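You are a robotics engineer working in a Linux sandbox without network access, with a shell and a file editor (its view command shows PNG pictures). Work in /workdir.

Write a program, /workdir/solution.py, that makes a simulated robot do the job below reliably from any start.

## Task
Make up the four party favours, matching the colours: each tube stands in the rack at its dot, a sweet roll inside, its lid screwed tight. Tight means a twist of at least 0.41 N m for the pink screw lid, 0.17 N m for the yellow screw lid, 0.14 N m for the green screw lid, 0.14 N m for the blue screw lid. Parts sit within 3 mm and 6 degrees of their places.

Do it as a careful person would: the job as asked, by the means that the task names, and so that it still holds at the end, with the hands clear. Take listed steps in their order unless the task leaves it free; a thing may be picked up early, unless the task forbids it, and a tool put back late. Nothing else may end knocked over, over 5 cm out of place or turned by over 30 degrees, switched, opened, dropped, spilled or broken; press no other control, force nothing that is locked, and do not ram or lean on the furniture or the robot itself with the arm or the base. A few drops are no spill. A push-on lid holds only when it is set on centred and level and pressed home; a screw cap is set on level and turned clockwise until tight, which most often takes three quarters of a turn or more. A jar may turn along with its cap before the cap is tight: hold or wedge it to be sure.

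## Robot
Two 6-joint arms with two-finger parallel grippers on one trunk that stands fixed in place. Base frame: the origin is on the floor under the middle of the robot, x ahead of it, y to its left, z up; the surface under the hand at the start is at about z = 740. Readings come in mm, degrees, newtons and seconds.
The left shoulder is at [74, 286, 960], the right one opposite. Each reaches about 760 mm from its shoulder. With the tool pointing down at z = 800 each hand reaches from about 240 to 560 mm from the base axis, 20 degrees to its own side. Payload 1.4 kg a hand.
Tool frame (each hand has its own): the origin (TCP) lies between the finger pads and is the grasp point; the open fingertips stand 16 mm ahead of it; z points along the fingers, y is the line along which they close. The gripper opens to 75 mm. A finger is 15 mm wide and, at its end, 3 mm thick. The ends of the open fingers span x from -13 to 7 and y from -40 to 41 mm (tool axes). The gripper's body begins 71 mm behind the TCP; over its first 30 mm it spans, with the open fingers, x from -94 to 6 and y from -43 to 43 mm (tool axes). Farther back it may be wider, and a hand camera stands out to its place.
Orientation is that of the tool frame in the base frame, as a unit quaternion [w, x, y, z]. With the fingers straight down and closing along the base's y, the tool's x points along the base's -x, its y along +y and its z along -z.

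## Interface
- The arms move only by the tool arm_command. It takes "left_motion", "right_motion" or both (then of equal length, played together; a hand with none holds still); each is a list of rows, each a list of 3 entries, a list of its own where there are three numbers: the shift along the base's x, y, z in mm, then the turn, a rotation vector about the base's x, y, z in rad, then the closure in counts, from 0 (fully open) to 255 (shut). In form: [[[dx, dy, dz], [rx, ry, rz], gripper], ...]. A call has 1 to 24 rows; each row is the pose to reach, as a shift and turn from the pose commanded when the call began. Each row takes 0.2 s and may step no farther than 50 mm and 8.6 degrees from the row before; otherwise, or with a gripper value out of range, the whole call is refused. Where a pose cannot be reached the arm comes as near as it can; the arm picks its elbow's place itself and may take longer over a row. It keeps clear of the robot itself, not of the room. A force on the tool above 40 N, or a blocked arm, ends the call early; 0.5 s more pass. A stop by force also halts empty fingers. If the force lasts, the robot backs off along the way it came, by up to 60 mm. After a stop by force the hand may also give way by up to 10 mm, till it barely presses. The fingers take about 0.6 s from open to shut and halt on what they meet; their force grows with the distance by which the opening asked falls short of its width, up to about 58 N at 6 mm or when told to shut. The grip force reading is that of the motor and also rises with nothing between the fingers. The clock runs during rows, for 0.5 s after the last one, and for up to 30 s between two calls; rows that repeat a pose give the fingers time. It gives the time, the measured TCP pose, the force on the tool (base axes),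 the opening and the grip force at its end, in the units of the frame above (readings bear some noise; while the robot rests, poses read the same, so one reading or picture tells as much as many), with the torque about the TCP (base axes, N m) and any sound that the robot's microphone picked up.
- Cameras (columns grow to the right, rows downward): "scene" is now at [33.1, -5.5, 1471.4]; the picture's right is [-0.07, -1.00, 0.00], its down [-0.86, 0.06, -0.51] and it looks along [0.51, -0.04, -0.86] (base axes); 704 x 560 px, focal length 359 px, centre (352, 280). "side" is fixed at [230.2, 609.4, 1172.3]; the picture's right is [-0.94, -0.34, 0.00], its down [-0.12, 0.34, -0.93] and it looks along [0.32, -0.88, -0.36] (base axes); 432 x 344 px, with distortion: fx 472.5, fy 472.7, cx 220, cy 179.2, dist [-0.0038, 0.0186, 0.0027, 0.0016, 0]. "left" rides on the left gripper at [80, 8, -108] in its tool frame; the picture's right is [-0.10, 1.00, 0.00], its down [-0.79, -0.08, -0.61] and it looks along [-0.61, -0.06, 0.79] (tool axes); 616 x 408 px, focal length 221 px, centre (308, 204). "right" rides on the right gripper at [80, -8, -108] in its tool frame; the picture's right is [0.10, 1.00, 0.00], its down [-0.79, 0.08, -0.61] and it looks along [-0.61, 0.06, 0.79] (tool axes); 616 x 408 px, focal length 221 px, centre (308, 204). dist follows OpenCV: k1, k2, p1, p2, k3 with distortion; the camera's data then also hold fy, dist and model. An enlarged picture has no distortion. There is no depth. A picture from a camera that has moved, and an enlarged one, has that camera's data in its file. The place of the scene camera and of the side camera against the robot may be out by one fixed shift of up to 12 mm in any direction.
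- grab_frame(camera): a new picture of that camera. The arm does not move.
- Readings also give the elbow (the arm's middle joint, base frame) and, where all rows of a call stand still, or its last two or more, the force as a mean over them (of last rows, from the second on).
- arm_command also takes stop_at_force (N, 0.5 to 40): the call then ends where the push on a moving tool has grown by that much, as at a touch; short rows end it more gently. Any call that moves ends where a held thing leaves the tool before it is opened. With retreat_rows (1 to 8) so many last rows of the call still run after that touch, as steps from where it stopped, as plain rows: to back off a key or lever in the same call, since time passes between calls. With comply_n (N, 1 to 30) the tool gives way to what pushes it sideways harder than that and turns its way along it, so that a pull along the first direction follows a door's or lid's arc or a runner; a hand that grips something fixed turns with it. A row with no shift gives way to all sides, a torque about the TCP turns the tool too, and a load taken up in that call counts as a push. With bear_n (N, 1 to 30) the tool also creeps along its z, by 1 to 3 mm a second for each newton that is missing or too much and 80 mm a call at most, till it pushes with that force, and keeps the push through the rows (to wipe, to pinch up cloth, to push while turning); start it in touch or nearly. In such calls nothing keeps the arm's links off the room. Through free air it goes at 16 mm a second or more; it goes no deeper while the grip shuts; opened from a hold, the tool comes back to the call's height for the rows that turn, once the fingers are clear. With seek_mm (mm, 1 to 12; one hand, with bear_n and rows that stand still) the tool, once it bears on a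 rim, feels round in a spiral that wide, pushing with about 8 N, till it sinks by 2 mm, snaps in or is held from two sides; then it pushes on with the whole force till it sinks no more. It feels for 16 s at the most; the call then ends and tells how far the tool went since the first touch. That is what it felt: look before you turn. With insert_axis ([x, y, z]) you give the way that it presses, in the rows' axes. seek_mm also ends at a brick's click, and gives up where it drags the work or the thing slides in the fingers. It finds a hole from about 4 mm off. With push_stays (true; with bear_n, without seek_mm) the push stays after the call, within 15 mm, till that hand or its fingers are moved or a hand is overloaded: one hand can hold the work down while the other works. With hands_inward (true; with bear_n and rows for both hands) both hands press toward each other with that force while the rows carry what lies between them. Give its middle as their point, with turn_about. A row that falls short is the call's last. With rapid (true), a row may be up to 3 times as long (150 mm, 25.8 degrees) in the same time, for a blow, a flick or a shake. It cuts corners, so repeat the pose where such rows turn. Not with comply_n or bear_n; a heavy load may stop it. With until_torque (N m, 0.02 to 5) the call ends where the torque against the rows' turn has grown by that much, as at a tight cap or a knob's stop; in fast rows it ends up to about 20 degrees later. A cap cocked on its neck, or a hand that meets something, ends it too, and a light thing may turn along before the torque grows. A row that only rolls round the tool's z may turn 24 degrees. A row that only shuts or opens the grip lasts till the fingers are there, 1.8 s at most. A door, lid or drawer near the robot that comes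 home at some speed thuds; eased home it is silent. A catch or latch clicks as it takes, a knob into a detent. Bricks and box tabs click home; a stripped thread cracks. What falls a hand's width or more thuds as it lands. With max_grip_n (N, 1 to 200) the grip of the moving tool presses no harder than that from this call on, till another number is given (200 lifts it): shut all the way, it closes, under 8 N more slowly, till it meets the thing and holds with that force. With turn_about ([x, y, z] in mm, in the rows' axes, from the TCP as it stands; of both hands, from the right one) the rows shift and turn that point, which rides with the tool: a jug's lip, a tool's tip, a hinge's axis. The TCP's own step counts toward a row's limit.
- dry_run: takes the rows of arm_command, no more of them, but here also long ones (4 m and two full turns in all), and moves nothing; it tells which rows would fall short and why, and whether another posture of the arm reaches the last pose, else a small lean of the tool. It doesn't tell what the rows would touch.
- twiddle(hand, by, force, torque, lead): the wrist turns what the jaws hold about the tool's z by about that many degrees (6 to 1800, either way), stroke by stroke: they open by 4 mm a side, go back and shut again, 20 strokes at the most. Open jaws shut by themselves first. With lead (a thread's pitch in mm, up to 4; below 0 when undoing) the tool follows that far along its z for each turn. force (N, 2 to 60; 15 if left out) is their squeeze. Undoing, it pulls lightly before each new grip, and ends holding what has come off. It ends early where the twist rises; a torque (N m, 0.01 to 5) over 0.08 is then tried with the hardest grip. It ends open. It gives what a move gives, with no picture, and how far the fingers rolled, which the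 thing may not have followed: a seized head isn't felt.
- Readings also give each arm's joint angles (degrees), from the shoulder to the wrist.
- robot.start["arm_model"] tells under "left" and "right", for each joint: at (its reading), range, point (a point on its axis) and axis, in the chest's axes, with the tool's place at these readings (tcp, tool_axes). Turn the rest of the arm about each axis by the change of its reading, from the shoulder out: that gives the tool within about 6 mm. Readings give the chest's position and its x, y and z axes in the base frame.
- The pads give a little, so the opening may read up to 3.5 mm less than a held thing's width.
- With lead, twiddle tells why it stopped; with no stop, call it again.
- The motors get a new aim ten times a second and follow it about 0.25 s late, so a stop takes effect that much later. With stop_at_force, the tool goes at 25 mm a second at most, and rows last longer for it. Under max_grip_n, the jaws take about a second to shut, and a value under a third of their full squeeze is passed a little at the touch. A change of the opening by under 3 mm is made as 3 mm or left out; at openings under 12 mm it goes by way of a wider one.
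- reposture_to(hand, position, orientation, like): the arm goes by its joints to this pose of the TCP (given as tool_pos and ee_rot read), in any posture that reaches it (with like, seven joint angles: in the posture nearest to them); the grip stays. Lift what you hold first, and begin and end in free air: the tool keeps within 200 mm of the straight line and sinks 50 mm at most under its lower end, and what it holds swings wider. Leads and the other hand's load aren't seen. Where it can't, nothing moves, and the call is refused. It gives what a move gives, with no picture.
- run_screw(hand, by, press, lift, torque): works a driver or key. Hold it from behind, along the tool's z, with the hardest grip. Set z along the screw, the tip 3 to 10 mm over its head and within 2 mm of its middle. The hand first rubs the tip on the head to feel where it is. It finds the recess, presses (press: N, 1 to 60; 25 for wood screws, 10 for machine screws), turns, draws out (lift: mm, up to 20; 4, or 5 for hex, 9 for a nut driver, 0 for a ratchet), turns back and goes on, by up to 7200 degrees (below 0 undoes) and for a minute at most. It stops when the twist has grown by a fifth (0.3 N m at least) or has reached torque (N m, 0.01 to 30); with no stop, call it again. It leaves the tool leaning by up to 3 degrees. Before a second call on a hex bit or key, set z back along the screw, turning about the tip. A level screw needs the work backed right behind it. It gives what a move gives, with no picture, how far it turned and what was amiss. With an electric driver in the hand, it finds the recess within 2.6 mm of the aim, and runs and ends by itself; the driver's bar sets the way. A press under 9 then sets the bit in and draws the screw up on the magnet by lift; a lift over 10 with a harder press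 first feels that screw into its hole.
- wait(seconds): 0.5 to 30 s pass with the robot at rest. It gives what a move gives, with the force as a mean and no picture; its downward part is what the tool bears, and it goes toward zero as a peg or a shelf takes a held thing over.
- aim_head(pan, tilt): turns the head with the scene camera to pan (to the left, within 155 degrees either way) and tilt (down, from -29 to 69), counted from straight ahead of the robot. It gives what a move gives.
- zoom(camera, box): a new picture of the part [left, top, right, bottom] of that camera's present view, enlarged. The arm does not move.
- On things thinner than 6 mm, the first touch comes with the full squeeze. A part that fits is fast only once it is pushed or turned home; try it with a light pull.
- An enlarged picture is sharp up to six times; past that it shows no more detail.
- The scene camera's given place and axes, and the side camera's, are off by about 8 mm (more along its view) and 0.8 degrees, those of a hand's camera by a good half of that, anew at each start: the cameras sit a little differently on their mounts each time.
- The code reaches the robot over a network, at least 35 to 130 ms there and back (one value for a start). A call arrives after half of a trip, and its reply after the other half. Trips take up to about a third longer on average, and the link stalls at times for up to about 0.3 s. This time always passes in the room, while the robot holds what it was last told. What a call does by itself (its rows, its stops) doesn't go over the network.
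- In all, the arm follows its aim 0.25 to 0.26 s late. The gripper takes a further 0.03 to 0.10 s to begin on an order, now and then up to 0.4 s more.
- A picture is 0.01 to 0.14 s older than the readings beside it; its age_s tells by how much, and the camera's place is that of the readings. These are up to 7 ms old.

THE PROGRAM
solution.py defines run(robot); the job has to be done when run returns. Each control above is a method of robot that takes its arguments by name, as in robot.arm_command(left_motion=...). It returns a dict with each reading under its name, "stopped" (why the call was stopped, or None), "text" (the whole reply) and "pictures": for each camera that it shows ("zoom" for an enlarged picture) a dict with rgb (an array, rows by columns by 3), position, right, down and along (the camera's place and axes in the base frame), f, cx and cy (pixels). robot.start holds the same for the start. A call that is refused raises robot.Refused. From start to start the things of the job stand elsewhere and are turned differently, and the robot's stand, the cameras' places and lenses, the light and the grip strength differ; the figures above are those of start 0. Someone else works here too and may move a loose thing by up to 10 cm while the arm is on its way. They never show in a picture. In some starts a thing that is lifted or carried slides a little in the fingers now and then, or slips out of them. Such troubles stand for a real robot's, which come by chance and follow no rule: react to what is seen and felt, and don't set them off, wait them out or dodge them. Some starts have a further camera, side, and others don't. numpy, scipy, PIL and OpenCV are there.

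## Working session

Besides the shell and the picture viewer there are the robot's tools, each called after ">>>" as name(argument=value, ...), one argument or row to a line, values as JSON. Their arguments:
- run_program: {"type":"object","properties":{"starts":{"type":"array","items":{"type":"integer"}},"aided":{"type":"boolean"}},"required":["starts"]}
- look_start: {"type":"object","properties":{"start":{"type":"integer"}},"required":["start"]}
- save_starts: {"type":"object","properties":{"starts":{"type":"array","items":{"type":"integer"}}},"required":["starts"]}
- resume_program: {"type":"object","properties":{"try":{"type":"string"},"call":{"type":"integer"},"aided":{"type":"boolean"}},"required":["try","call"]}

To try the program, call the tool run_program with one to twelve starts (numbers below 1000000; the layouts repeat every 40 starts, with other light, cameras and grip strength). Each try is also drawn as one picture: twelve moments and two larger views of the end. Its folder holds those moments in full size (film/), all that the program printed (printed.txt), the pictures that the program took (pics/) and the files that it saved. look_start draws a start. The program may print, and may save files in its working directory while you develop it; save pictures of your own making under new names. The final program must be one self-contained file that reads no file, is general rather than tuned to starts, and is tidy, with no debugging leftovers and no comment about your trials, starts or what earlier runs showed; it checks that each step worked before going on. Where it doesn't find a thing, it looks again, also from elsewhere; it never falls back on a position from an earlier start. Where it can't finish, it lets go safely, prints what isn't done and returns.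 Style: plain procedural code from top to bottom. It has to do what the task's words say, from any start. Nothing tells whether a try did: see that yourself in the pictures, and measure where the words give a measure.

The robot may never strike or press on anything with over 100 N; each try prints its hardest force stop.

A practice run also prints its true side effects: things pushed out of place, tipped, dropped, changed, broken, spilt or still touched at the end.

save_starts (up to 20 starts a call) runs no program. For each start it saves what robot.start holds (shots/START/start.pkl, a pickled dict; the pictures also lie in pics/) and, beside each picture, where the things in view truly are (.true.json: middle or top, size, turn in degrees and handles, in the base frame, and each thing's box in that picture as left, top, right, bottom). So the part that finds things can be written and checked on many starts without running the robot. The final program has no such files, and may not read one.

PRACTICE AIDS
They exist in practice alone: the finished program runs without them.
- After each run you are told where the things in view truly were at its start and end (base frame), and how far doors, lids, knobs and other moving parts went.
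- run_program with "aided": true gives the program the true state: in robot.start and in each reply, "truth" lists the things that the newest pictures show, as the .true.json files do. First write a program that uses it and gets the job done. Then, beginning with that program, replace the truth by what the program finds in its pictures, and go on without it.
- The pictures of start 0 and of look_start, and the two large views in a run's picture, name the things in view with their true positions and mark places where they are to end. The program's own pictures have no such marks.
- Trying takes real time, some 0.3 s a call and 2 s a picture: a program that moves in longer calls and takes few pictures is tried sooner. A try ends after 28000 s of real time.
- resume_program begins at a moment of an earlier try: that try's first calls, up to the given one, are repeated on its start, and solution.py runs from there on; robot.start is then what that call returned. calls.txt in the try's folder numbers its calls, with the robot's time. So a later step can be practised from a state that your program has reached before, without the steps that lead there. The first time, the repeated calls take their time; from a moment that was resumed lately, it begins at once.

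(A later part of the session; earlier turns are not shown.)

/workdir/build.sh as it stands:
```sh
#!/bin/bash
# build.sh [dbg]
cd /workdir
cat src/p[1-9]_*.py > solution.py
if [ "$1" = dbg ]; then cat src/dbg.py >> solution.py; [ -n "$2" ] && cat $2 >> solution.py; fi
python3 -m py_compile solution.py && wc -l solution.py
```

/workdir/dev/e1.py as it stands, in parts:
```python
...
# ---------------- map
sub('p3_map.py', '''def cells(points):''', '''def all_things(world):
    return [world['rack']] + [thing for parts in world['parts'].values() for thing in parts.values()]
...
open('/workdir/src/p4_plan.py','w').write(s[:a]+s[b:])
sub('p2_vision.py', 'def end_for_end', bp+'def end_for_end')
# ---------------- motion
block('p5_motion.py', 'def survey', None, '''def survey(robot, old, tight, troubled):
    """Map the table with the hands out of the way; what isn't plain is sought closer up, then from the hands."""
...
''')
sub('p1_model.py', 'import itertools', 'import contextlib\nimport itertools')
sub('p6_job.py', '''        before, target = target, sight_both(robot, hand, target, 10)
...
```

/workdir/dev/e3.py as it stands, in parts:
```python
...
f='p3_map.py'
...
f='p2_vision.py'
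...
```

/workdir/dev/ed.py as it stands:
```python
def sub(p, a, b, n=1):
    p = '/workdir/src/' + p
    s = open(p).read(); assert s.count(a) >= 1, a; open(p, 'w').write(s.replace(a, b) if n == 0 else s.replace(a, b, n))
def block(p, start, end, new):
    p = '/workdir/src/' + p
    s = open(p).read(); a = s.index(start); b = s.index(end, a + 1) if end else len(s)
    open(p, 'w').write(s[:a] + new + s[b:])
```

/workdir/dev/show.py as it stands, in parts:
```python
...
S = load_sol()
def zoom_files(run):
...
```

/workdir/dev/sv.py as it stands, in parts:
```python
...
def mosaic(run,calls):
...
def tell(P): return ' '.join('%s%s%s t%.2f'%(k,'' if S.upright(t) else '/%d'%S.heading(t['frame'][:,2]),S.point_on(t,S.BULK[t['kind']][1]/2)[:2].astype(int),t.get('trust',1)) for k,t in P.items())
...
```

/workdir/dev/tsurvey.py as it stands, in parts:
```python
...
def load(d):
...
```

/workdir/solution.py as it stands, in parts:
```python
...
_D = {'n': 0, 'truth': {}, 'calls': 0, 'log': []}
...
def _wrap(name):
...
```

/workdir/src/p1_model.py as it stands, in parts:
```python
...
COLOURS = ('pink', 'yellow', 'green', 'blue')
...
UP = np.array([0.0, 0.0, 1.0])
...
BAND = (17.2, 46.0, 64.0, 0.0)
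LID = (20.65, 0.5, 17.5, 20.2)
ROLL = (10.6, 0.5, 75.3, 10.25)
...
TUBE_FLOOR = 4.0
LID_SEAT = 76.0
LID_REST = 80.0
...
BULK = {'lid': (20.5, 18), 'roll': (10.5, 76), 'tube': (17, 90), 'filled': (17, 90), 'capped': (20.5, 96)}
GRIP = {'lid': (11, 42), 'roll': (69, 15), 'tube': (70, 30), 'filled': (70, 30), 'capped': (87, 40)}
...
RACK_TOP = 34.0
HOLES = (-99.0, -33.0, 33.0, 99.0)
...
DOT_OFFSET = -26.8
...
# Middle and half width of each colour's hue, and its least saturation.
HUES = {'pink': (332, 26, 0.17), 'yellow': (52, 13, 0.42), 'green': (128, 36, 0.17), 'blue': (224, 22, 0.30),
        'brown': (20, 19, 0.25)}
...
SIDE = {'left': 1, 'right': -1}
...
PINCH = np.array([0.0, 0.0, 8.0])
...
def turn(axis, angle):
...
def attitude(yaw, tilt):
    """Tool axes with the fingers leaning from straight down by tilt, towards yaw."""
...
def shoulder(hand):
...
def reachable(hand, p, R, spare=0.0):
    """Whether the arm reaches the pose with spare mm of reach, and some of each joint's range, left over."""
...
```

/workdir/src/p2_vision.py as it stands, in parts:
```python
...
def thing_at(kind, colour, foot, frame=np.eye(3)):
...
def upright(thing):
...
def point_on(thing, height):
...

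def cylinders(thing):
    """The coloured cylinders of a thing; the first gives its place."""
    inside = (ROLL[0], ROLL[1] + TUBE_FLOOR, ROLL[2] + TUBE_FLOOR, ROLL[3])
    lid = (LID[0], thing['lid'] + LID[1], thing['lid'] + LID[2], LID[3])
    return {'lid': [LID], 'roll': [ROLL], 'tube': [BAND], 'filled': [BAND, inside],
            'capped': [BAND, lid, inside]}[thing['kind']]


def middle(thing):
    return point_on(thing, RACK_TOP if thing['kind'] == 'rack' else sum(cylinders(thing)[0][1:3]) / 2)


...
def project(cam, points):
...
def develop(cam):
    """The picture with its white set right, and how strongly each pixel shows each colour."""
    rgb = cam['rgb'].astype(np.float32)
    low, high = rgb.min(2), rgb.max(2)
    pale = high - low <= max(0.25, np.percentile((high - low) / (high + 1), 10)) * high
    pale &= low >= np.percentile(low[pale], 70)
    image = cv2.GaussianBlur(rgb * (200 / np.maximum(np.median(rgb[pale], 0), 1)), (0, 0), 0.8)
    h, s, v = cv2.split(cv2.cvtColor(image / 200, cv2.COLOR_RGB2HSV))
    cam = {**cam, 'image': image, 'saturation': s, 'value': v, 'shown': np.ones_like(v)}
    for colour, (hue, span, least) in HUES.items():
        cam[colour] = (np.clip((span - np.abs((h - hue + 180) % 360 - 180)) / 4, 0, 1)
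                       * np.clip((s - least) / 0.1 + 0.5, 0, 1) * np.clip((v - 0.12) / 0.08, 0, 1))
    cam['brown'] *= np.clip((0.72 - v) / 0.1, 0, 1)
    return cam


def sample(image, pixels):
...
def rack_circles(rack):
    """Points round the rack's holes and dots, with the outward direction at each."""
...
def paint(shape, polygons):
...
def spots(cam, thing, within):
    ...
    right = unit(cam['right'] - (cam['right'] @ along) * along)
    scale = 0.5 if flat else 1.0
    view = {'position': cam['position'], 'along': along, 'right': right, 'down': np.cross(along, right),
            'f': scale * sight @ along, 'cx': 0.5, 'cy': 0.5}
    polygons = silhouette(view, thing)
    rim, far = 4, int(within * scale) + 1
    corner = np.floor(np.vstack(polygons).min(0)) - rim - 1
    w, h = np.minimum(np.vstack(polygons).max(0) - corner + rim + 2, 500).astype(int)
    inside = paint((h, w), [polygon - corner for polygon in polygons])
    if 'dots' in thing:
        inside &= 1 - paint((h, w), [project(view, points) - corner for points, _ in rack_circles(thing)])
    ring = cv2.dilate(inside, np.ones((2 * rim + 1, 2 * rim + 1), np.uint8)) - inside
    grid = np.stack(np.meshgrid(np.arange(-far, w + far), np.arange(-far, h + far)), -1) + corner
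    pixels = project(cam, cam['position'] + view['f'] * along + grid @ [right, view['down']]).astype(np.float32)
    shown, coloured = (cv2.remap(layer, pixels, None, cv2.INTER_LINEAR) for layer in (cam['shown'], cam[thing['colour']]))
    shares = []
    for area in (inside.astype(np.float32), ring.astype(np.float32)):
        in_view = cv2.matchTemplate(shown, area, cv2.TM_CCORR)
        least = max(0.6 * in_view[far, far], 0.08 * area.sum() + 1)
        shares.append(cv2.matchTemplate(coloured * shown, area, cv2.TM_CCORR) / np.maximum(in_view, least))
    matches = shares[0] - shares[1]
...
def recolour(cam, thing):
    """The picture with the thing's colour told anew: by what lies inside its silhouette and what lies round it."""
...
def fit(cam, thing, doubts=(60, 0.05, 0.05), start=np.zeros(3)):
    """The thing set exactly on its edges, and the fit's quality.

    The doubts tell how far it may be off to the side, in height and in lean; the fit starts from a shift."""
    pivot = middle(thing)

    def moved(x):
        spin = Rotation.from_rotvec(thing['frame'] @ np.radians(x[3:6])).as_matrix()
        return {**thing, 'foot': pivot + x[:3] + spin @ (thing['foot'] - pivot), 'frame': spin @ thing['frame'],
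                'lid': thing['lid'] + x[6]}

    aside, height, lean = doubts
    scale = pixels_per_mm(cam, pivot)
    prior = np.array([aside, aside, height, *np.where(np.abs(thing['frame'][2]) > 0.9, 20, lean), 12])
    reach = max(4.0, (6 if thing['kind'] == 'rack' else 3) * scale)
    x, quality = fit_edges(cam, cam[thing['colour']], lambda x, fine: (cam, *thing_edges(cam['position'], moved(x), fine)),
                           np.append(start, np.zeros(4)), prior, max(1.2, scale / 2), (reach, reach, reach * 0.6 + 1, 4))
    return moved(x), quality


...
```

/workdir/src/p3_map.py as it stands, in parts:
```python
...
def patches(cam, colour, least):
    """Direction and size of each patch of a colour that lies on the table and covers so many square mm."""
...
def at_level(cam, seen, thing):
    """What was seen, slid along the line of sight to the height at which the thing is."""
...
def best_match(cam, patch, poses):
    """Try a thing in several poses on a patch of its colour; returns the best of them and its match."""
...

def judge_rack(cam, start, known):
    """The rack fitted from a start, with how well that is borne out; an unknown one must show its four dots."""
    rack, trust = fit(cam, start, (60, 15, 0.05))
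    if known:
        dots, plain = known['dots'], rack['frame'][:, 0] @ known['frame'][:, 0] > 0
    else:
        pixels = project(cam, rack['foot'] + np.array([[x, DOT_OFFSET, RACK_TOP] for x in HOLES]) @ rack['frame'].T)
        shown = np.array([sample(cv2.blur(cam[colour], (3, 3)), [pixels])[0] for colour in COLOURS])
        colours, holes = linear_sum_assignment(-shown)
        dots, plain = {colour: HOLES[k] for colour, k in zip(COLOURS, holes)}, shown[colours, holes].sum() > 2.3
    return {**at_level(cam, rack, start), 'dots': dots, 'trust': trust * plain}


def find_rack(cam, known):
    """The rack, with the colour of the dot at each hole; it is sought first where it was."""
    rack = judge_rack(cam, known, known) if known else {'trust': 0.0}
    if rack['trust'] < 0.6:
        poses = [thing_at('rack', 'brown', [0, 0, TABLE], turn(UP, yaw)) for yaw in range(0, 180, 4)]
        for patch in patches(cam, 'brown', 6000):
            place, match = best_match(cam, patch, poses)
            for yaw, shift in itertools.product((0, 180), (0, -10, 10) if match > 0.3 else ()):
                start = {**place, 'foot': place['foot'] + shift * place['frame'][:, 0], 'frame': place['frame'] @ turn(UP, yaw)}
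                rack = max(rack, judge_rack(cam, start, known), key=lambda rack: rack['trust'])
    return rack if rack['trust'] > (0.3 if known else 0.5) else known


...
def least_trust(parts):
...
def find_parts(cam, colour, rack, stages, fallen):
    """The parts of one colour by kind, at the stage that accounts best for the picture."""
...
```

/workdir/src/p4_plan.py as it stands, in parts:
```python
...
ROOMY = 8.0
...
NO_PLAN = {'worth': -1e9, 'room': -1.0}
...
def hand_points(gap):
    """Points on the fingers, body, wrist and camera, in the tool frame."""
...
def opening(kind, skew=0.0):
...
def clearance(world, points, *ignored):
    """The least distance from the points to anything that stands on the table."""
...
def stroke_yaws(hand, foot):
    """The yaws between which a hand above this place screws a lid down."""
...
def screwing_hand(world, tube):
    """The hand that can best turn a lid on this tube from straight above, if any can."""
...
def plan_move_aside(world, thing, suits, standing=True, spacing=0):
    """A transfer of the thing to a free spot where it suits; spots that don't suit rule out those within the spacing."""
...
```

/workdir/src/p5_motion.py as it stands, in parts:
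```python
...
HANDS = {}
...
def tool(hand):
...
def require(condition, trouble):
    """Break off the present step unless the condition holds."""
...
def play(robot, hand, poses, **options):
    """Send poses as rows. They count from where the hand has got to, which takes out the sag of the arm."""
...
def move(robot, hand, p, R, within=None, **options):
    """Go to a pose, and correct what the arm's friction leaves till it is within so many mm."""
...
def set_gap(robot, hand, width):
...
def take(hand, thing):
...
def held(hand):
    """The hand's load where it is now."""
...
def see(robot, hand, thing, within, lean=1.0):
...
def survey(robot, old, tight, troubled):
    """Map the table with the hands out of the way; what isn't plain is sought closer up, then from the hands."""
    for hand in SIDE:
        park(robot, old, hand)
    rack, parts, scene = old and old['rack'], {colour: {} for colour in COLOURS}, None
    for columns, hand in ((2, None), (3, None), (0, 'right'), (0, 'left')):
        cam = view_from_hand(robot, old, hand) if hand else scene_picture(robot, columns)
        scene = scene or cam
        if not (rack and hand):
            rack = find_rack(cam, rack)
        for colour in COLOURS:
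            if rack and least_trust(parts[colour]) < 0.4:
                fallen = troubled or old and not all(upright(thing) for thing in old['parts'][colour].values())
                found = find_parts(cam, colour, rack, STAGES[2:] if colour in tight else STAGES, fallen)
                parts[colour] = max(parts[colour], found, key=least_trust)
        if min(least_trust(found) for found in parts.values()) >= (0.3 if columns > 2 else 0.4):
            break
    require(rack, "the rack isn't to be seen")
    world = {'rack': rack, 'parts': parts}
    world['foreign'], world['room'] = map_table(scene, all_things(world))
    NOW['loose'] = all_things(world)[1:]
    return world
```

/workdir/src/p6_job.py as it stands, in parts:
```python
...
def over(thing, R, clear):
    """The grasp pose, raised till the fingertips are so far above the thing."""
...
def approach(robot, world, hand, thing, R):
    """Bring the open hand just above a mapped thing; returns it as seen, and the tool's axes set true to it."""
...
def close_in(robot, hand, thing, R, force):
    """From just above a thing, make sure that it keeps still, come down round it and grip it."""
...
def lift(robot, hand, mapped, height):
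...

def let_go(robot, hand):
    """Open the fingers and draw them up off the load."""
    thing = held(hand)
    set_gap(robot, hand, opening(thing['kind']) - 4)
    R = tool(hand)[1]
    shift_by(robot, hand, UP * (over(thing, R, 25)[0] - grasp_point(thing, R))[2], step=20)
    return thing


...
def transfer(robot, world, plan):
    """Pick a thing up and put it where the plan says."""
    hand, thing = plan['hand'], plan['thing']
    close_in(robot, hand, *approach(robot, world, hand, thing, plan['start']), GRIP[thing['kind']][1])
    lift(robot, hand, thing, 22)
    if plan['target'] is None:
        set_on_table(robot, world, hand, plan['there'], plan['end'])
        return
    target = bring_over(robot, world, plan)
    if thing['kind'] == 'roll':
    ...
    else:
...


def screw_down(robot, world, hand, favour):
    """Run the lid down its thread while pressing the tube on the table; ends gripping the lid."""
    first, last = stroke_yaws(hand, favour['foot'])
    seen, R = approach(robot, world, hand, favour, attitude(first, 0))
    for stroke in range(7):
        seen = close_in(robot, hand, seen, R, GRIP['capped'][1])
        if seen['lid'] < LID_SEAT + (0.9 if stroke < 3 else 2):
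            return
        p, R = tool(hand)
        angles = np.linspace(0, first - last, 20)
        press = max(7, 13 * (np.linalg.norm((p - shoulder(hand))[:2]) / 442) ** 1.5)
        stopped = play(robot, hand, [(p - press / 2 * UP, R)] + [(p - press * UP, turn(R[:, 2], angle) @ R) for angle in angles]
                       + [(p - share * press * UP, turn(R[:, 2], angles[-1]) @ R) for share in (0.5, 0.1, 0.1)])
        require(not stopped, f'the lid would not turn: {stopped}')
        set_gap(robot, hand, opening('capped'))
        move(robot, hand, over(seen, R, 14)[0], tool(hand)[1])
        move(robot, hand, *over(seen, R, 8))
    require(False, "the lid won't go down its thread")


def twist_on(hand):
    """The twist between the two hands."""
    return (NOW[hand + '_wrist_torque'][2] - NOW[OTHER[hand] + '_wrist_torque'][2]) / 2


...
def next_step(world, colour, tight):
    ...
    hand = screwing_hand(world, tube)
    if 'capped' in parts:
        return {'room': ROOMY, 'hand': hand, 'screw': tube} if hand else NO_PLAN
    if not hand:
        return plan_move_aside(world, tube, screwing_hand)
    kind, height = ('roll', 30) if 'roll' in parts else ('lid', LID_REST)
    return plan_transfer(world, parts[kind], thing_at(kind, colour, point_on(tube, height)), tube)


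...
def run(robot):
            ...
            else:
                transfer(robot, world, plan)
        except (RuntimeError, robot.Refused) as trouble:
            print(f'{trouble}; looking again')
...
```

View /workdir/dev/m.png

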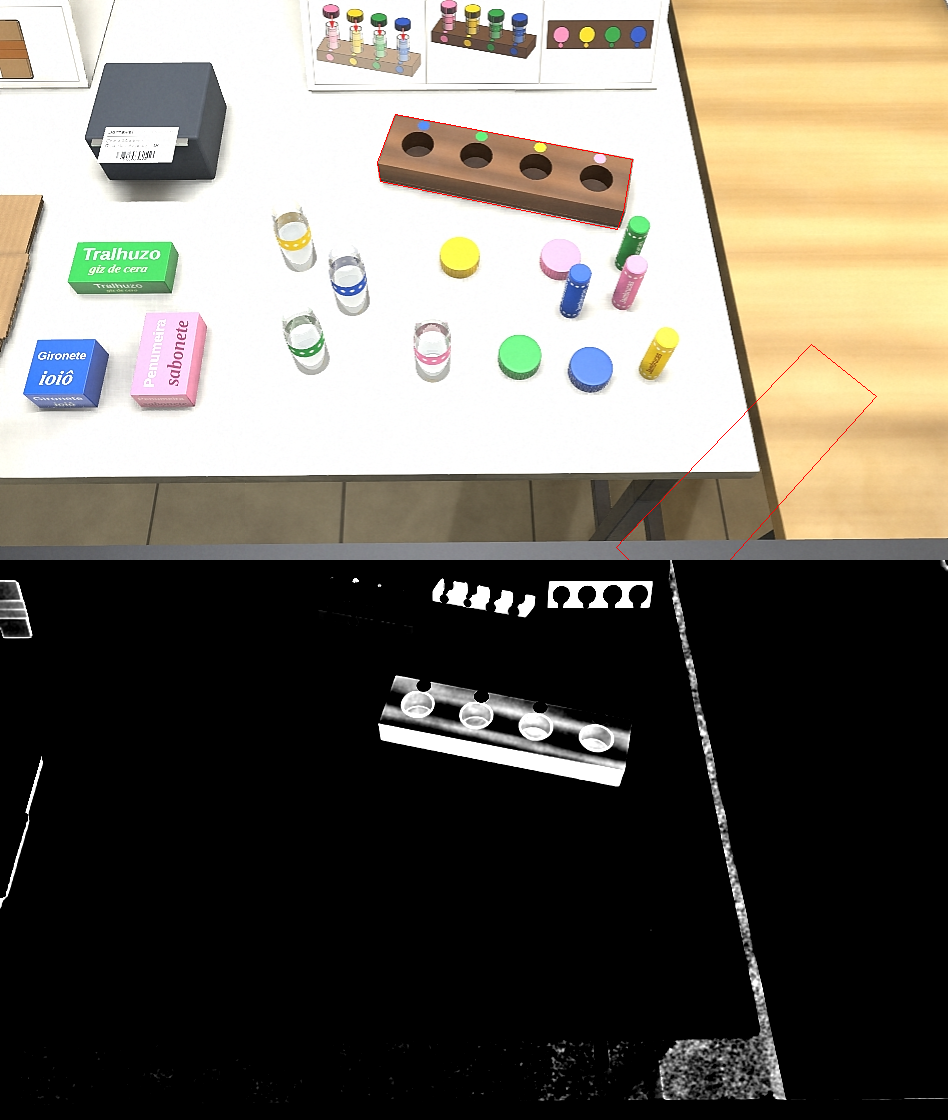

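```bash
cd /workdir/dev; export OMP_NUM_THREADS=1 OPENBLAS_NUM_THREADS=1; cat t11.py | head -40; python3 - <<'E'
from ed import *
block('p2_vision.py','def cylinders','def middle','''def cylinders(thing):
    """The coloured cylinders of a thing. The first gives its place; the third may look grey behind the clear wall."""
    inside = (ROLL[0], ROLL[1] + TUBE_FLOOR, ROLL[2] + TUBE_FLOOR, ROLL[3])
    plain = (ROLL[0], inside[2] - 6, *inside[2:]) if upright(thing) else inside
    lid = (LID[0], thing['lid'] + LID[1], thing['lid'] + LID[2], LID[3])
    return {'lid': [LID], 'roll': [ROLL], 'tube': [BAND], 'filled': [BAND, plain, inside],
            'capped': [BAND, lid, inside]}[thing['kind']]


''')
sub('p2_vision.py','''    inside = paint((h, w), [polygon - corner for polygon in polygons])
    if 'dots' in thing:
        inside &= 1 - paint((h, w), [project(view, points) - corner for points, _ in rack_circles(thing)])
    ring = cv2.dilate(inside, np.ones((2 * rim + 1, 2 * rim + 1), np.uint8)) - inside
''','''    whole = paint((h, w), [polygon - corner for polygon in polygons])
    if 'dots' in thing:
        whole &= 1 - paint((h, w), [project(view, points) - corner for points, _ in rack_circles(thing)])
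    inside = whole & paint((h, w), [polygon - corner for polygon in polygons[:2]])
    ring = cv2.dilate(whole, np.ones((2 * rim + 1, 2 * rim + 1), np.uint8)) - whole
''')
sub('p2_vision.py',"np.clip((0.72 - v) / 0.1, 0, 1)","np.clip((0.8 - v) / 0.1, 0, 1)")
sub('p2_vision.py',"    return moved(x), quality\n","    return moved(x), quality * (LID_SEAT - 6 < moved(x)['lid'] < LID_REST + 12)\n")
block('p3_map.py','def judge_rack','def find_rack','''def judge_rack(cam, start, known):
    """The rack fitted from a start, with how well that is borne out; an unknown one must show its four dots.

    The size at which it appears also tells how far the camera is off along the line of sight."""
    seen, trust = fit(recolour(cam, start), start, (60, 15, 0.05))
    if known:
        dots, plain = known['dots'], seen['frame'][:, 0] @ known['frame'][:, 0] > 0
    else:
        pixels = project(cam, seen['foot'] + np.array([[x, DOT_OFFSET, RACK_TOP] for x in HOLES]) @ seen['frame'].T)
        shown = np.array([sample(cv2.blur(cam[colour], (3, 3)), [pixels])[0] for colour in COLOURS])
        colours, holes = linear_sum_assignment(-shown)
        dots, plain = {colour: HOLES[k] for colour, k in zip(COLOURS, holes)}, shown[colours, holes].sum() > 2.3
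    rack = at_level(cam, seen, start)
    return {**rack, 'dots': dots, 'trust': trust * plain, 'camera_shift': rack['foot'] - seen['foot']}


''')
sub('p5_motion.py','''            rack = find_rack(cam, rack)
''','''            rack = find_rack(cam, rack)
            cam['position'] = cam['position'] + (rack['camera_shift'] if rack else 0)
''')
E
cat > reg2.py <<'E'
# all surveys of runs: rack + parts against truth
from sv import *
import re
from multiprocessing import Pool
N={'lid':'screw lid','roll':'sweet roll','tube':'banded tube','filled':'banded tube','capped':'banded tube','racked':'banded tube'}
def stage(T,c):
    l,r,t=(np.array(T[c+' '+N[k]]['centre']) for k in ('lid','roll','tube'))
    if np.linalg.norm(l-t)<50 and l[2]>800 or np.linalg.norm(r-t)<15 and np.linalg.norm(l-t)<47 and T[c+' banded tube']['tilt']>60: return {'racked'} if abs(t[2]-793)<2 else {'capped'}
    return {'lid','filled'} if np.linalg.norm(r-t)<25 else {'lid','roll','tube'}
def one(run):
    Z=zoom_files(run); log=pickle.load(open(run+'/fits.pkl','rb'))[0]; out=[]; rack=None; TR={}; dz=[]; errs=[]
    scene=[c for c in sorted(Z) if json.load(open(Z[c][:-4]+'.json'))['position'][2]>1300]
    firsts=[c for c in scene if c-1 not in scene]
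    for c in firsts:
        cam=mosaic(run,[c,c+1]); rack=S.find_rack(cam,rack)
        if not rack: out.append('#%d no rack'%c); continue
        cam['position']=cam['position']+rack.get('camera_shift',0); dz.append(rack.get('camera_shift',[0,0,0])[2]); TR.setdefault('rack',[]).append(rack['trust'])
        nxt=[e for e in log if e[0]>c]
        if not nxt or not nxt[0][5]: continue
        T=nxt[0][5]; off=rack['foot'][:2]-T['brown favour rack']['centre'][:2]
        for col in S.COLOURS:
            fallen=any(T[col+' '+n]['tilt']>30 for n in set(N.values()))
            P=S.find_parts(cam,col,rack,S.STAGES,fallen); want=stage(T,col)
            bad=set(P)!=want
            for k,t in P.items():
                e=S.point_on(t,S.BULK[t['kind']][1]/2)[:2]-off-T[col+' '+N[k]]['centre'][:2]; bad|=np.linalg.norm(e)>16; TR.setdefault(k,[]).append(t['trust'])
                if k!='racked': errs.append(np.linalg.norm(e))
            if bad or S.least_trust(P)<0.4: out.append('#%d %s %s: %s want %s'%(c,'BAD' if bad else 'low',col,tell(P),want))
    return '%s dz %.0f..%.0f err %.1f '%(run[-2:],min(dz),max(dz),np.median(errs))+' '.join('%s %.2f/%.2f'%(k[:3],min(v),np.median(v)) for k,v in sorted(TR.items()) if k!='racked')+''.join('\n    '+o for o in out[:6])
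if __name__=='__main__':
    runs=[r for a in sys.argv[1:] for r in sorted(glob.glob('/workdir/runs/'+a+'*'))]
    with Pool(2) as p:
        for r in p.imap(one,runs): print(r,flush=True)
E
time python3 reg2.py 026_start66 025_start61
```

```text
from sv import *
def surveys(run):
    z=zoom_files(run); sc=[]
    for c,f in z.items():
        j=json.load(open(f[:-4]+'.json'))
        if j['position'][2]>1400: sc.append((c,round(j['f'])))
    groups=[]
    for c,f in sc:
        if groups and c==groups[-1][-1][0]+1 and f==groups[-1][-1][1]: groups[-1].append((c,f))
        else: groups.append([(c,f)])
    return [[c for c,_ in g] for g in groups]
if __name__=='__main__':
  for run in sorted(glob.glob('/workdir/runs/02[12]*'))[int(sys.argv[1])::2]:
    G=surveys(run); out=[]; known=None
    G=G[:1]+G[2:-1][::-5][::-1][:6]+G[-1:]
    for g in G:
        cam=mosaic(run,g); t=time.time(); r=S.find_rack(cam,None); t=time.time()-t
        k=S.find_rack(cam,known) if known else None
        known=k or r or known
        out.append('%d:%s|%s'%(g[0],'None' if r is None else '%d,%d %.2f'%(*r['foot'][:2],r['trust']),'None' if k is None else '%.2f%s'%(k['trust'],'' if r and np.linalg.norm(r['foot']-k['foot'])<2 and r['dots']==k['dots'] else '!%d,%d'%(*k['foot'][:2],))))
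    print(run[-11:],'%.1fs'%t,*out,sep='  ',flush=True)
66 dz -23..-23 err 0.9 cap 0.91/0.94 fil 0.70/0.77 lid 0.76/0.88 rac 0.69/0.70 rol 0.82/0.83 tub 0.53/0.72
61 dz -6..-5 err 1.2 cap 0.91/0.92 fil 0.72/0.72 lid 0.85/0.88 rac 0.54/0.70 rol 0.56/0.70 tub 0.63/0.65
    #11 BAD pink:  want {'lid', 'roll', 'tube'}
    #82 BAD pink:  want {'filled', 'lid'}
    #126 BAD pink:  want {'filled', 'lid'}
    #168 BAD pink:  want {'capped'}
    #209 BAD pink:  want {'capped'}
    #293 BAD pink:  want {'capped'}
real	1m4.809s
user	1m36.452s
sys	0m0.339s
```

```bash
cd /workdir/dev; export OMP_NUM_THREADS=1 OPENBLAS_NUM_THREADS=1; cat > t16.py <<'E'
from sv import *
cam=mosaic('/workdir/runs/025_start61',[11,12])
h,s,v=cv2.split(cv2.cvtColor(cam['image']/200,cv2.COLOR_RGB2HSV))
for n,(x,y) in dict(pinklid=(560,255),pinkroll=(634,262),side=(627,290),dot=(600,159),ylid=(460,253),glid=(519,352),blid=(590,364),rack=(505,165),table=(300,430)).items(): print(n,cam['rgb'][y,x],'%.0f %.2f %.2f'%(h[y,x],s[y,x],v[y,x]))
E
python3 t16.py; ls ../shots | wc -l; ls ../shots | tr '\n' ' '
```

```text
pinklid [254 223 254] 300 0.12 1.00
pinkroll [255 229 255] 300 0.10 1.00
side [227 179 192] 345 0.24 0.79
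dot [255 220 255] 300 0.14 1.00
ylid [255 255  83] 60 0.67 1.00
glid [125 253 150] 132 0.51 0.99
blid [118 164 255] 220 0.54 1.00
rack [194 146 109] 26 0.44 0.76
table [255 255 255] 213 0.00 1.00
40
0 1 10 11 12 13 14 15 16 17 18 19 2 20 21 22 23 24 25 26 27 28 29 3 30 31 32 33 34 35 36 37 38 39 4 5 6 7 8 9 
```

```bash
cd /workdir/dev; export OMP_NUM_THREADS=1 OPENBLAS_NUM_THREADS=1; python3 - <<'E'
from ed import *
sub('p1_model.py',"'pink': (332, 26, 0.17)","'pink': (326, 32, 0.17)")
sub('p2_vision.py','''        cam[colour] = (np.clip((span - np.abs((h - hue + 180) % 360 - 180)) / 4, 0, 1)
                       * np.clip((s - least) / 0.1 + 0.5, 0, 1) * np.clip((v - 0.12) / 0.08, 0, 1))
''','''        # Pink pales where the picture is overexposed.
        tint = s * (1 + (high > 248)) if colour == 'pink' else s
        cam[colour] = (np.clip((span - np.abs((h - hue + 180) % 360 - 180)) / 4, 0, 1)
                       * np.clip((tint - least) / 0.1 + 0.5, 0, 1) * np.clip((v - 0.12) / 0.08, 0, 1))
''')
E
time timeout 575 python3 reg2.py 025_start6 025_start5[0-6]
```

```text
multiprocessing.pool.RemoteTraceback: 
"""
Traceback (most recent call last):
  File "/workdir/dev/reg2.py", line 23, in one
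    P=S.find_parts(cam,col,rack,S.STAGES,fallen); want=stage(T,col)
  File "sol", line 571, in find_parts
  File "sol", line 378, in spot
  File "sol", line 369, in spots
cv2.error: OpenCV(4.12.0) /io/opencv/modules/imgproc/src/templmatch.cpp:1168: error: (-215:Assertion failed) (depth == CV_8U || depth == CV_32F) && type == _templ.type() && _img.dims() <= 2 in function 'matchTemplate'

"""

The above exception was the direct cause of the following exception:

Traceback (most recent call last):
  File "/workdir/dev/reg2.py", line 33, in <module>
    for r in p.imap(one,runs): print(r,flush=True)
             ~~~~~~^^^^^^^^^^
cv2.error: OpenCV(4.12.0) /io/opencv/modules/imgproc/src/templmatch.cpp:1168: error: (-215:Assertion failed) (depth == CV_8U || depth == CV_32F) && type == _templ.type() && _img.dims() <= 2 in function 'matchTemplate'


real	0m2.089s
user	0m3.099s
sys	0m0.231s
```

```bash
cd /workdir/dev; export OMP_NUM_THREADS=1 OPENBLAS_NUM_THREADS=1; python3 - <<'E'
from ed import *
sub('p2_vision.py',"tint = s * (1 + (high > 248)) if colour == 'pink' else s","tint = np.where(high > 248, 2 * s, s) if colour == 'pink' else s")
E
(time python3 reg2.py 025 026) > reg2.out 2>&1 &
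python3 - <<'E'
from ed import *
block('p4_plan.py','def screwing_hand','def free_spots','''def screwing_hand(world, tube):
    """The hand that can best turn a lid on this tube from straight above, if any can; once it is on, less room will do."""
    points = hand_points(opening('capped'))
    spare, room = (0, 3) if tube['kind'] == 'capped' else (4, ROOMY)
    for hand in sorted(SIDE, key=lambda hand: np.linalg.norm(tube['foot'] - shoulder(hand))):
        p = tube['foot'] + (GRIP['capped'][0] + PINCH[2]) * UP
        axes = [attitude(yaw, 0) for yaw in np.linspace(*stroke_yaws(hand, p), 9)]
        if (all(reachable(hand, p + 50 * UP, R, spare) for R in axes)
                and clearance(world, np.vstack([p + points @ R.T for R in axes]), tube) > room):
            return hand
    return None


''')
E
sed -n '/^def check_load/,/^def sight_both/p' ../src/p6_job.py | head -5
```

```text
def check_load(robot, hand):
    """See how the load hangs; where the picture doesn't tell, the fingers still feel that it is there."""
    with contextlib.suppress(RuntimeError):
        take(hand, see(robot, hand, held(hand), 14, 4))
```

```bash
cd /workdir/dev; python3 - <<'E'
from ed import *
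sub('p6_job.py','''def let_go(robot, hand):''','''def check_tube_follows(robot, hand, standing):
    """After lifting a favour by a lid that may be loose: if the tube still stands there, only the lid is held."""
    try:
        see(robot, hand, {**standing, 'kind': 'filled'}, 8)
    except RuntimeError:
        return
    favour = held(hand)
    take(hand, {**favour, 'kind': 'lid', 'foot': point_on(favour, favour['lid'])})
    HANDS[hand]['origin'] = {**standing, 'kind': 'lid'}
    require(False, 'the lid has come off')


def let_go(robot, hand):''')
sub('p6_job.py','''    close_in(robot, hand, *approach(robot, world, hand, thing, plan['start']), GRIP[thing['kind']][1])
    lift(robot, hand, thing, 22)
''','''    seen = close_in(robot, hand, *approach(robot, world, hand, thing, plan['start']), GRIP[thing['kind']][1])
    lift(robot, hand, thing, 22)
    if plan.get('loose'):
        check_tube_follows(robot, hand, seen)
''')
block('p6_job.py','def screw_down','def twist_on','''def screw_down(robot, world, hand, favour):
    """Run the lid down its thread while pressing the tube on the table, then lift the favour by it."""
    first, last = stroke_yaws(hand, favour['foot'])
    seen, R = approach(robot, world, hand, favour, attitude(first, 0))
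    for stroke in range(7):
        seen = close_in(robot, hand, seen, R, GRIP['capped'][1])
        if seen['lid'] < LID_SEAT + (0.9 if stroke < 3 else 2) or stroke == 6:
            break
        p, R = tool(hand)
        angles = np.linspace(0, first - last, 20)
        press = max(7, 13 * (np.linalg.norm((p - shoulder(hand))[:2]) / 442) ** 1.5)
        stopped = play(robot, hand, [(p - press / 2 * UP, R)] + [(p - press * UP, turn(R[:, 2], angle) @ R) for angle in angles]
                       + [(p - share * press * UP, turn(R[:, 2], angles[-1]) @ R) for share in (0.5, 0.1, 0.1)])
        require(not stopped, f'the lid would not turn: {stopped}')
        set_gap(robot, hand, opening('capped'))
        move(robot, hand, over(seen, R, 14)[0], tool(hand)[1])
        move(robot, hand, *over(seen, R, 8))
    lift(robot, hand, favour, 32)
    if seen['lid'] > LID_SEAT + 2:
        check_tube_follows(robot, hand, seen)


''')
sub('p6_job.py','''    screw_down(robot, world, hand, favour)
    lift(robot, hand, favour, 32)
''','''    screw_down(robot, world, hand, favour)
''')
sub('p6_job.py','''    if 'capped' in parts:
        return {'room': ROOMY, 'hand': hand, 'screw': tube} if hand else NO_PLAN
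    if not hand:
        return plan_move_aside(world, tube, screwing_hand)
''','''    if not hand:
        return {**plan_move_aside(world, tube, screwing_hand), 'loose': 'capped' in parts}
    if 'capped' in parts:
        return {'room': ROOMY, 'hand': hand, 'screw': tube}
''')
sub('p6_job.py',"except (RuntimeError, robot.Refused) as trouble:","except (RuntimeError, ValueError, cv2.error, robot.Refused) as trouble:")
E
sleep 560; cat reg2.out
```

```text
50 dz -17..-16 err 0.6 cap 0.91/0.93 fil 0.72/0.74 lid 0.77/0.89 rac 0.62/0.79 rol 0.69/0.77 tub 0.32/0.73
    #95 low yellow: lid[393 -81] t0.86 roll[ 383 -289] t0.84 tube[394  56] t0.32 want {'lid', 'tube', 'roll'}
53 dz 1..10 err 3.2 cap 0.90/0.93 fil 0.75/0.83 lid 0.77/0.93 rac 0.40/0.68 rol 0.85/0.88 tub 0.72/0.82
54 dz -15..-14 err 1.4 cap 0.84/0.92 fil 0.61/0.67 lid 0.76/0.93 rac 0.66/0.84 rol 0.73/0.84 tub 0.31/0.69
    #276 low yellow: lid[436  21] t0.88 roll[ 322 -161] t0.74 tube[290 -16] t0.31 want {'lid', 'tube', 'roll'}
55 dz -13..-12 err 3.6 cap 0.89/0.93 fil 0.63/0.65 lid 0.80/0.93 rac 0.49/0.71 rol 0.74/0.78 tub 0.41/0.73
    #273 BAD yellow: lid[559 -68] t0.92 filled[380 -74] t0.63 want {'lid', 'filled'}
56 dz -3..-2 err 2.1 cap 0.89/0.93 fil 0.61/0.66 lid 0.81/0.91 rac 0.63/0.83 rol 0.65/0.74 tub 0.42/0.65
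57 dz -5..-5 err 0.7 cap 0.83/0.93 fil 0.67/0.80 lid 0.76/0.92 rac 0.66/0.80 rol 0.44/0.86 tub 0.57/0.82
58 dz -5..-4 err 2.3 cap 0.92/0.94 fil 0.69/0.77 lid 0.77/0.83 rac 0.62/0.80 rol 0.77/0.82 tub 0.61/0.72
59 dz -8..-7 err 2.3 cap 0.93/0.93 fil 0.71/0.82 lid 0.78/0.82 rac 0.49/0.69 rol 0.80/0.89 tub 0.68/0.88
60 dz -3..-2 err 1.7 cap 0.90/0.93 fil 0.69/0.74 lid 0.83/0.93 rac 0.59/0.77 rol 0.41/0.80 tub 0.55/0.76
61 dz -6..-5 err 1.2 cap 0.91/0.92 fil 0.57/0.72 lid 0.65/0.88 rac 0.54/0.70 rol 0.56/0.70 tub 0.63/0.65
    #168 BAD pink:  want {'capped'}
    #209 BAD pink:  want {'capped'}
    #293 BAD pink:  want {'capped'}
    #336 BAD pink:  want {'capped'}
    #381 BAD pink:  want {'capped'}
    #476 BAD pink:  want {'capped'}
67 dz 12..13 err 2.0 cap 0.91/0.93 fil 0.65/0.70 lid 0.80/0.92 rac 0.61/0.77 rol 0.75/0.88 tub 0.60/0.78
79 dz -15..-14 err 2.2 cap 0.83/0.91 fil 0.58/0.75 lid 0.67/0.89 rac 0.62/0.79 rol 0.55/0.80 tub 0.55/0.71
62 dz -13..-12 err 1.9 cap 0.92/0.94 fil 0.71/0.76 lid 0.74/0.91 rac 0.64/0.79 rol 0.66/0.86 tub 0.61/0.74
63 dz 4..5 err 0.6 cap 0.93/0.93 fil 0.75/0.81 lid 0.79/0.92 rac 0.66/0.82 rol 0.82/0.87 tub 0.72/0.77
64 dz -3..-3 err 1.1 cap 0.88/0.93 fil 0.59/0.68 lid 0.85/0.90 rac 0.51/0.74 rol 0.71/0.74 tub 0.47/0.65
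65 dz 9..11 err 2.5 cap 0.92/0.93 fil 0.61/0.70 lid 0.39/0.92 rac 0.50/0.69 rol 0.65/0.81 tub 0.65/0.77
    #259 low blue: lid[375  41] t0.39 roll[ 383 -218] t0.72 tube[463 180] t0.77 want {'lid', 'tube', 'roll'}
66 dz -23..-23 err 0.9 cap 0.91/0.94 fil 0.70/0.77 lid 0.76/0.88 rac 0.69/0.70 rol 0.82/0.83 tub 0.53/0.72
68 dz 5..6 err 3.8 cap 0.88/0.92 fil 0.49/0.54 lid 0.80/0.92 rac 0.65/0.86 rol 0.72/0.82 tub 0.43/0.65
    #260 BAD yellow: lid[442 -96] t0.92 filled[344 -26] t0.52 want {'lid', 'filled'}
69 dz 7..8 err 3.8 cap 0.92/0.93 fil 0.55/0.66 lid 0.76/0.86 rac 0.60/0.78 rol 0.71/0.78 tub 0.63/0.69
70 dz -10..-9 err 1.1 cap 0.91/0.93 fil 0.60/0.70 lid 0.77/0.92 rac 0.71/0.79 rol 0.82/0.87 tub 0.60/0.74
71 dz 4..6 err 1.5 cap 0.90/0.93 fil 0.67/0.71 lid 0.85/0.94 rac 0.67/0.81 rol 0.75/0.78 tub 0.51/0.70
72 dz 0..2 err 2.3 cap 0.92/0.93 fil 0.56/0.63 lid 0.64/0.92 rac 0.65/0.82 rol 0.72/0.78 tub 0.60/0.77
73 dz 13..14 err 5.3 cap 0.92/0.93 fil 0.73/0.80 lid 0.77/0.91 rac 0.65/0.82 rol 0.68/0.70 tub 0.54/0.76
74 dz 0..1 err 1.9 cap 0.89/0.92 fil 0.63/0.68 lid 0.81/0.92 rac 0.70/0.82 rol 0.75/0.80 tub 0.46/0.66

real	6m20.837s
user	12m1.439s
sys	0m2.575s
```

```bash
cd /workdir/dev; export OMP_NUM_THREADS=1 OPENBLAS_NUM_THREADS=1; cat > t13.py <<'E'
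from sv import *
run='/workdir/runs/025_start61'
cam=mosaic(run,[168,169]); cam['position']=cam['position']+S.find_rack(cam,None)['camera_shift']
for patch in S.patches(cam,'pink',200): t,m=S.best_match(cam,patch,[S.thing_at('capped','pink',[0,0,740])]); f,q=S.fit(cam,t); print(t['foot'],m,f['foot'],f['lid'],q)
u=S.project(cam,[350,0,790]).astype(int)
crop=lambda im: cv2.resize(im[u[1]-70:u[1]+70,u[0]-70:u[0]+70],None,fx=3,fy=3)
im=cam['rgb'][:,:,::-1].copy(); m=cv2.cvtColor((cam['pink']*255).astype(np.uint8),cv2.COLOR_GRAY2BGR)
v=S.project(cam,[350,0,836]).astype(int); print(cam['rgb'][v[1],v[0]])
cv2.imwrite('m.png',np.hstack([crop(im),crop(m)]))
E
python3 t13.py
```

```text
[771.3 133.2 740. ] 0.1901261955499649 [774.2 129.2 740. ] 78.17966314563363 0.06764705882352941
[ 770.7 -140.   740. ] 0.16564218699932098 [ 768.8 -142.3  740. ] 76.0 0.08055555555555555
[ 566.8 -160.9  740. ] 0.04467647522687912 [ 562.2 -165.2  740. ] 80.97352823411434 0.04901785714285715
[395.1  14.9 740. ] 0.02325860597193241 [393.8  13.6 740. ] 76.0 0.0
[347.5 226.6 740. ] 0.49426260590553284 [347.3 228.4 740. ] 75.76195150667849 0.22098214285714285
[353.9  11.3 740. ] 0.379210501909256 [353.1  11.1 740. ] 71.38692796878041 0.7794196428571429
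[255 239 255]
```

View /workdir/dev/m.png

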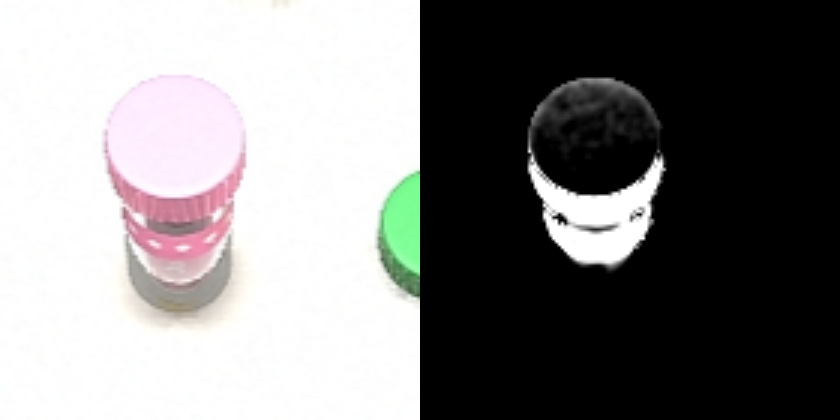

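```bash
cd /workdir; ls dev; sed -n 672,678p runs/026_start70/calls.txt
```

```text
a.txt
acc.py
base.py
bench.pkl
bench.py
bench0.py
bigerr.py
bundle.py
col.py
crop.py
dims.py
dims2.py
e1.py
e2.py
e3.py
e4.py
e5.py
e6.py
e7.py
e8.py
ed.py
exp_lib.py
exp_lib2.py
fing.py
fing2.py
kin.py
km.py
lg.py
m.png
m1.png
m2.png
mont.py
off.py
off2.py
offs.pkl
osc.py
ov.py
p2_keep.py
pr.py
pr2.py
probe.py
probe2.py
probe_edge.py
refit.py
reg.py
reg2.out
reg2.py
res.pkl
resid.py
resume.py
rk.py
runs
shots
show.py
sinks.py
sinks2.py
sv.py
t1.py
t10.py
t11.py
t12.py
t13.py
t14.py
t15.py
t16.py
t2.py
t3.py
t4.py
t5.py
t6.py
t7.py
t8.py
t9.py
tab.py
tplan.py
ts1.txt
ts2.txt
tsim.py
tsurvey.py
twist.py
v2.py
var.py
vis0.py
vis1.py
672 1068.1 s arm_command
673 1069.8 s arm_command
674 1071.5 s arm_command
675 1074.3 s arm_command
676 1074.5 s zoom
677 1074.6 s zoom
```

```bash
cd /workdir; cat dev/resume.py; python3 - <<'E'
import pickle,numpy as np
l,H,E=pickle.load(open('/workdir/runs/026_start70/fits.pkl','rb')); print({h:v['mount'].round(2).tolist() for h,v in H.items()})
E
```

```text
# resume.py run probe.py : build solution.py = src + dbg + state + probe
import sys, pickle, glob, numpy as np
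run=glob.glob('/workdir/runs/'+sys.argv[1]+'*')[0]
H=pickle.load(open(run+'/fits.pkl','rb'))[1]
src=''.join(open(f).read() for f in sorted(glob.glob('/workdir/src/p[1-9]_*.py')))
state='''

def _restore(robot):
    NOW.update(robot.start)
    for hand, mount, shift in %r:
        HANDS[hand] = {'closure': 0, 'load': None, 'width': 0, 'origin': None, 'beside': False, 'mount': np.array(mount), 'shift': np.zeros(3)}
    NOW.update(robot.wait(seconds=0.5))
    robot.start['pictures'] = {h: robot.grab_frame(camera=h)['pictures'][h] for h in SIDE}
    NOW['scene'] = robot.grab_frame(camera='scene')['pictures']['scene']
''' % [(h, H[h]['mount'].round(3).tolist(), H[h]['shift'].round(1).tolist()) for h in H]
open('/workdir/solution.py','w').write(src+state+open(sys.argv[2]).read()+open('/workdir/src/dbg.py').read())
{'left': [-1.02, 3.76, 1.75, 0.01, -0.04, 0.01], 'right': [4.52, -1.15, -4.38, 0.06, -0.06, -0.05]}
```

```bash
cd /workdir; cat > dev/mkres.py <<'E'
# mkres.py run [patch.py] : solution.py = dbg build that can be resumed with empty hands
import sys,pickle,glob,os
run=glob.glob('/workdir/runs/'+sys.argv[1]+'*')[0]
H=pickle.load(open(run+'/fits.pkl','rb'))[1]
open('/tmp/extra.py','w').write('''
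def calibrate(robot, hand):
    HANDS[hand]['mount'] = np.array(%r[hand])
    robot.start['pictures'] = {h: robot.grab_frame(camera=h)['pictures'][h] for h in SIDE}
''' % {h:H[h]['mount'].round(3).tolist() for h in H} + (open(sys.argv[2]).read() if len(sys.argv)>2 else ''))
os.system('/workdir/build.sh dbg /tmp/extra.py')
E
cat > /tmp/p.py <<'E'
_sh = screwing_hand
def screwing_hand(world, tube):
    return None if tube['kind'] == 'capped' and np.linalg.norm(tube['foot'][:2] - [387, 251]) < 30 and not _D.get('off') else _sh(world, tube)
@_wrap('check_tube_follows')
def _(orig, *a):
    _D['off'] = True
    print(' > check_tube_follows'); return orig(*a)
E
python3 dev/mkres.py 026_start70 /tmp/p.py
```

```text
1680 solution.py
```

>>> resume_program(
  try="026_start70",
  call=675,
  aided=true,
)

```text
start 70: the program ran to its end; ended at 1339 s after 160 calls; force stops 0; side effects: none; picture: runs/027_start70/film.png
truly, at the start (base frame, mm): brown favour rack middle [594.0, -44.0, 757.0], turned -99.0 degrees; pink banded tube middle [396.0, 241.0, 785.0], turned -54.0 degrees; pink sweet roll middle [432.0, -171.0, 778.0], turned 57.0 degrees; yellow banded tube middle [412.0, 151.0, 785.0], turned -121.0 degrees; yellow sweet roll middle [413.0, -122.0, 778.0], turned 48.0 degrees; green banded tube middle [340.0, 159.0, 785.0], turned 162.0 degrees; green sweet roll middle [499.0, -166.0, 778.0], turned -98.0 degrees; blue banded tube middle [530.0, 175.0, 785.0], turned -66.0 degrees; blue sweet roll middle [352.0, -197.0, 778.0], turned -5.0 degrees; pink screw lid middle [483.0, -55.0, 749.0], turned -76.0 degrees; yellow screw lid middle [482.0, 71.0, 749.0], turned -156.0 degrees; green screw lid middle [411.0, -67.0, 749.0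], turned -98.0 degrees; blue screw lid middle [357.0, 79.0, 749.0], turned -51.0 degrees; pink soap box middle [408.0, 310.0, 756.0], turned -90.0 degrees; blue yo-yo box middle [393.0, 405.0, 758.0], turned -90.0 degrees; green crayon box middle [513.0, 375.0, 753.0], turned -90.0 degrees
truly, at the end (base frame, mm): brown favour rack middle [594.0, -44.0, 757.0], turned -99.0 degrees; pink banded tube middle [609.0, 54.0, 793.0], turned -135.0 degrees; pink sweet roll middle [609.0, 56.0, 790.0], turned 36.0 degrees; yellow banded tube middle [599.0, -11.0, 793.0], turned 148.0 degrees; yellow sweet roll middle [600.0, -9.0, 790.0], turned -28.0 degrees; green banded tube middle [589.0, -77.0, 793.0], turned 63.0 degrees; green sweet roll middle [590.0, -75.0, 790.0], turned -157.0 degrees; blue banded tube middle [579.0, -142.0, 793.0], turned 174.0 degrees; blue sweet roll middle [578.0, -141.0, 790.0], turned -65.0 degrees; pink screw lid middle [609.0, 54.0, 832.0], turned 21.0 degrees; yellow screw lid middle [599.0, -11.0, 832.0], turned -103.0 degrees; green screw lid middle [589.0, -77.0, 832.0], turned -14.0 degrees; blue screw lid middle [579.0, -142.0, 832.0], turned 45.0 degrees; blue yo-yo box middle [393.0, 405.0, 758.0], turned -90.0 degrees; pink soap box middle [408.0, 310.0, 756.0], turned -90.0 degrees; brown shipping box back bottom flap middle [397.0, 585.0, 751.0], turned to 0.0 degrees (shut 90.0, open 0.0)
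truly, parts that move: brown shipping box right bottom flap turns from 90 (shut) to 0 (open) degrees: -0 at the start, -0 to -0 on the way, -0 at the end; brown shipping box back bottom flap turns from 90 (shut) to 0 (open) degrees: 0 at the start, 0 to 0 on the way, 0 at the end
errors [-0.4  0.2  0.1  3.5 -0.8  0.9] [ 0.3  0.3  0.2  3.7  1.8 -1.8] [6.9 8.5]
troubles: ["#39 the pink filled isn't where it was"] real 241 s
Not finished: yellow, green, blue
```

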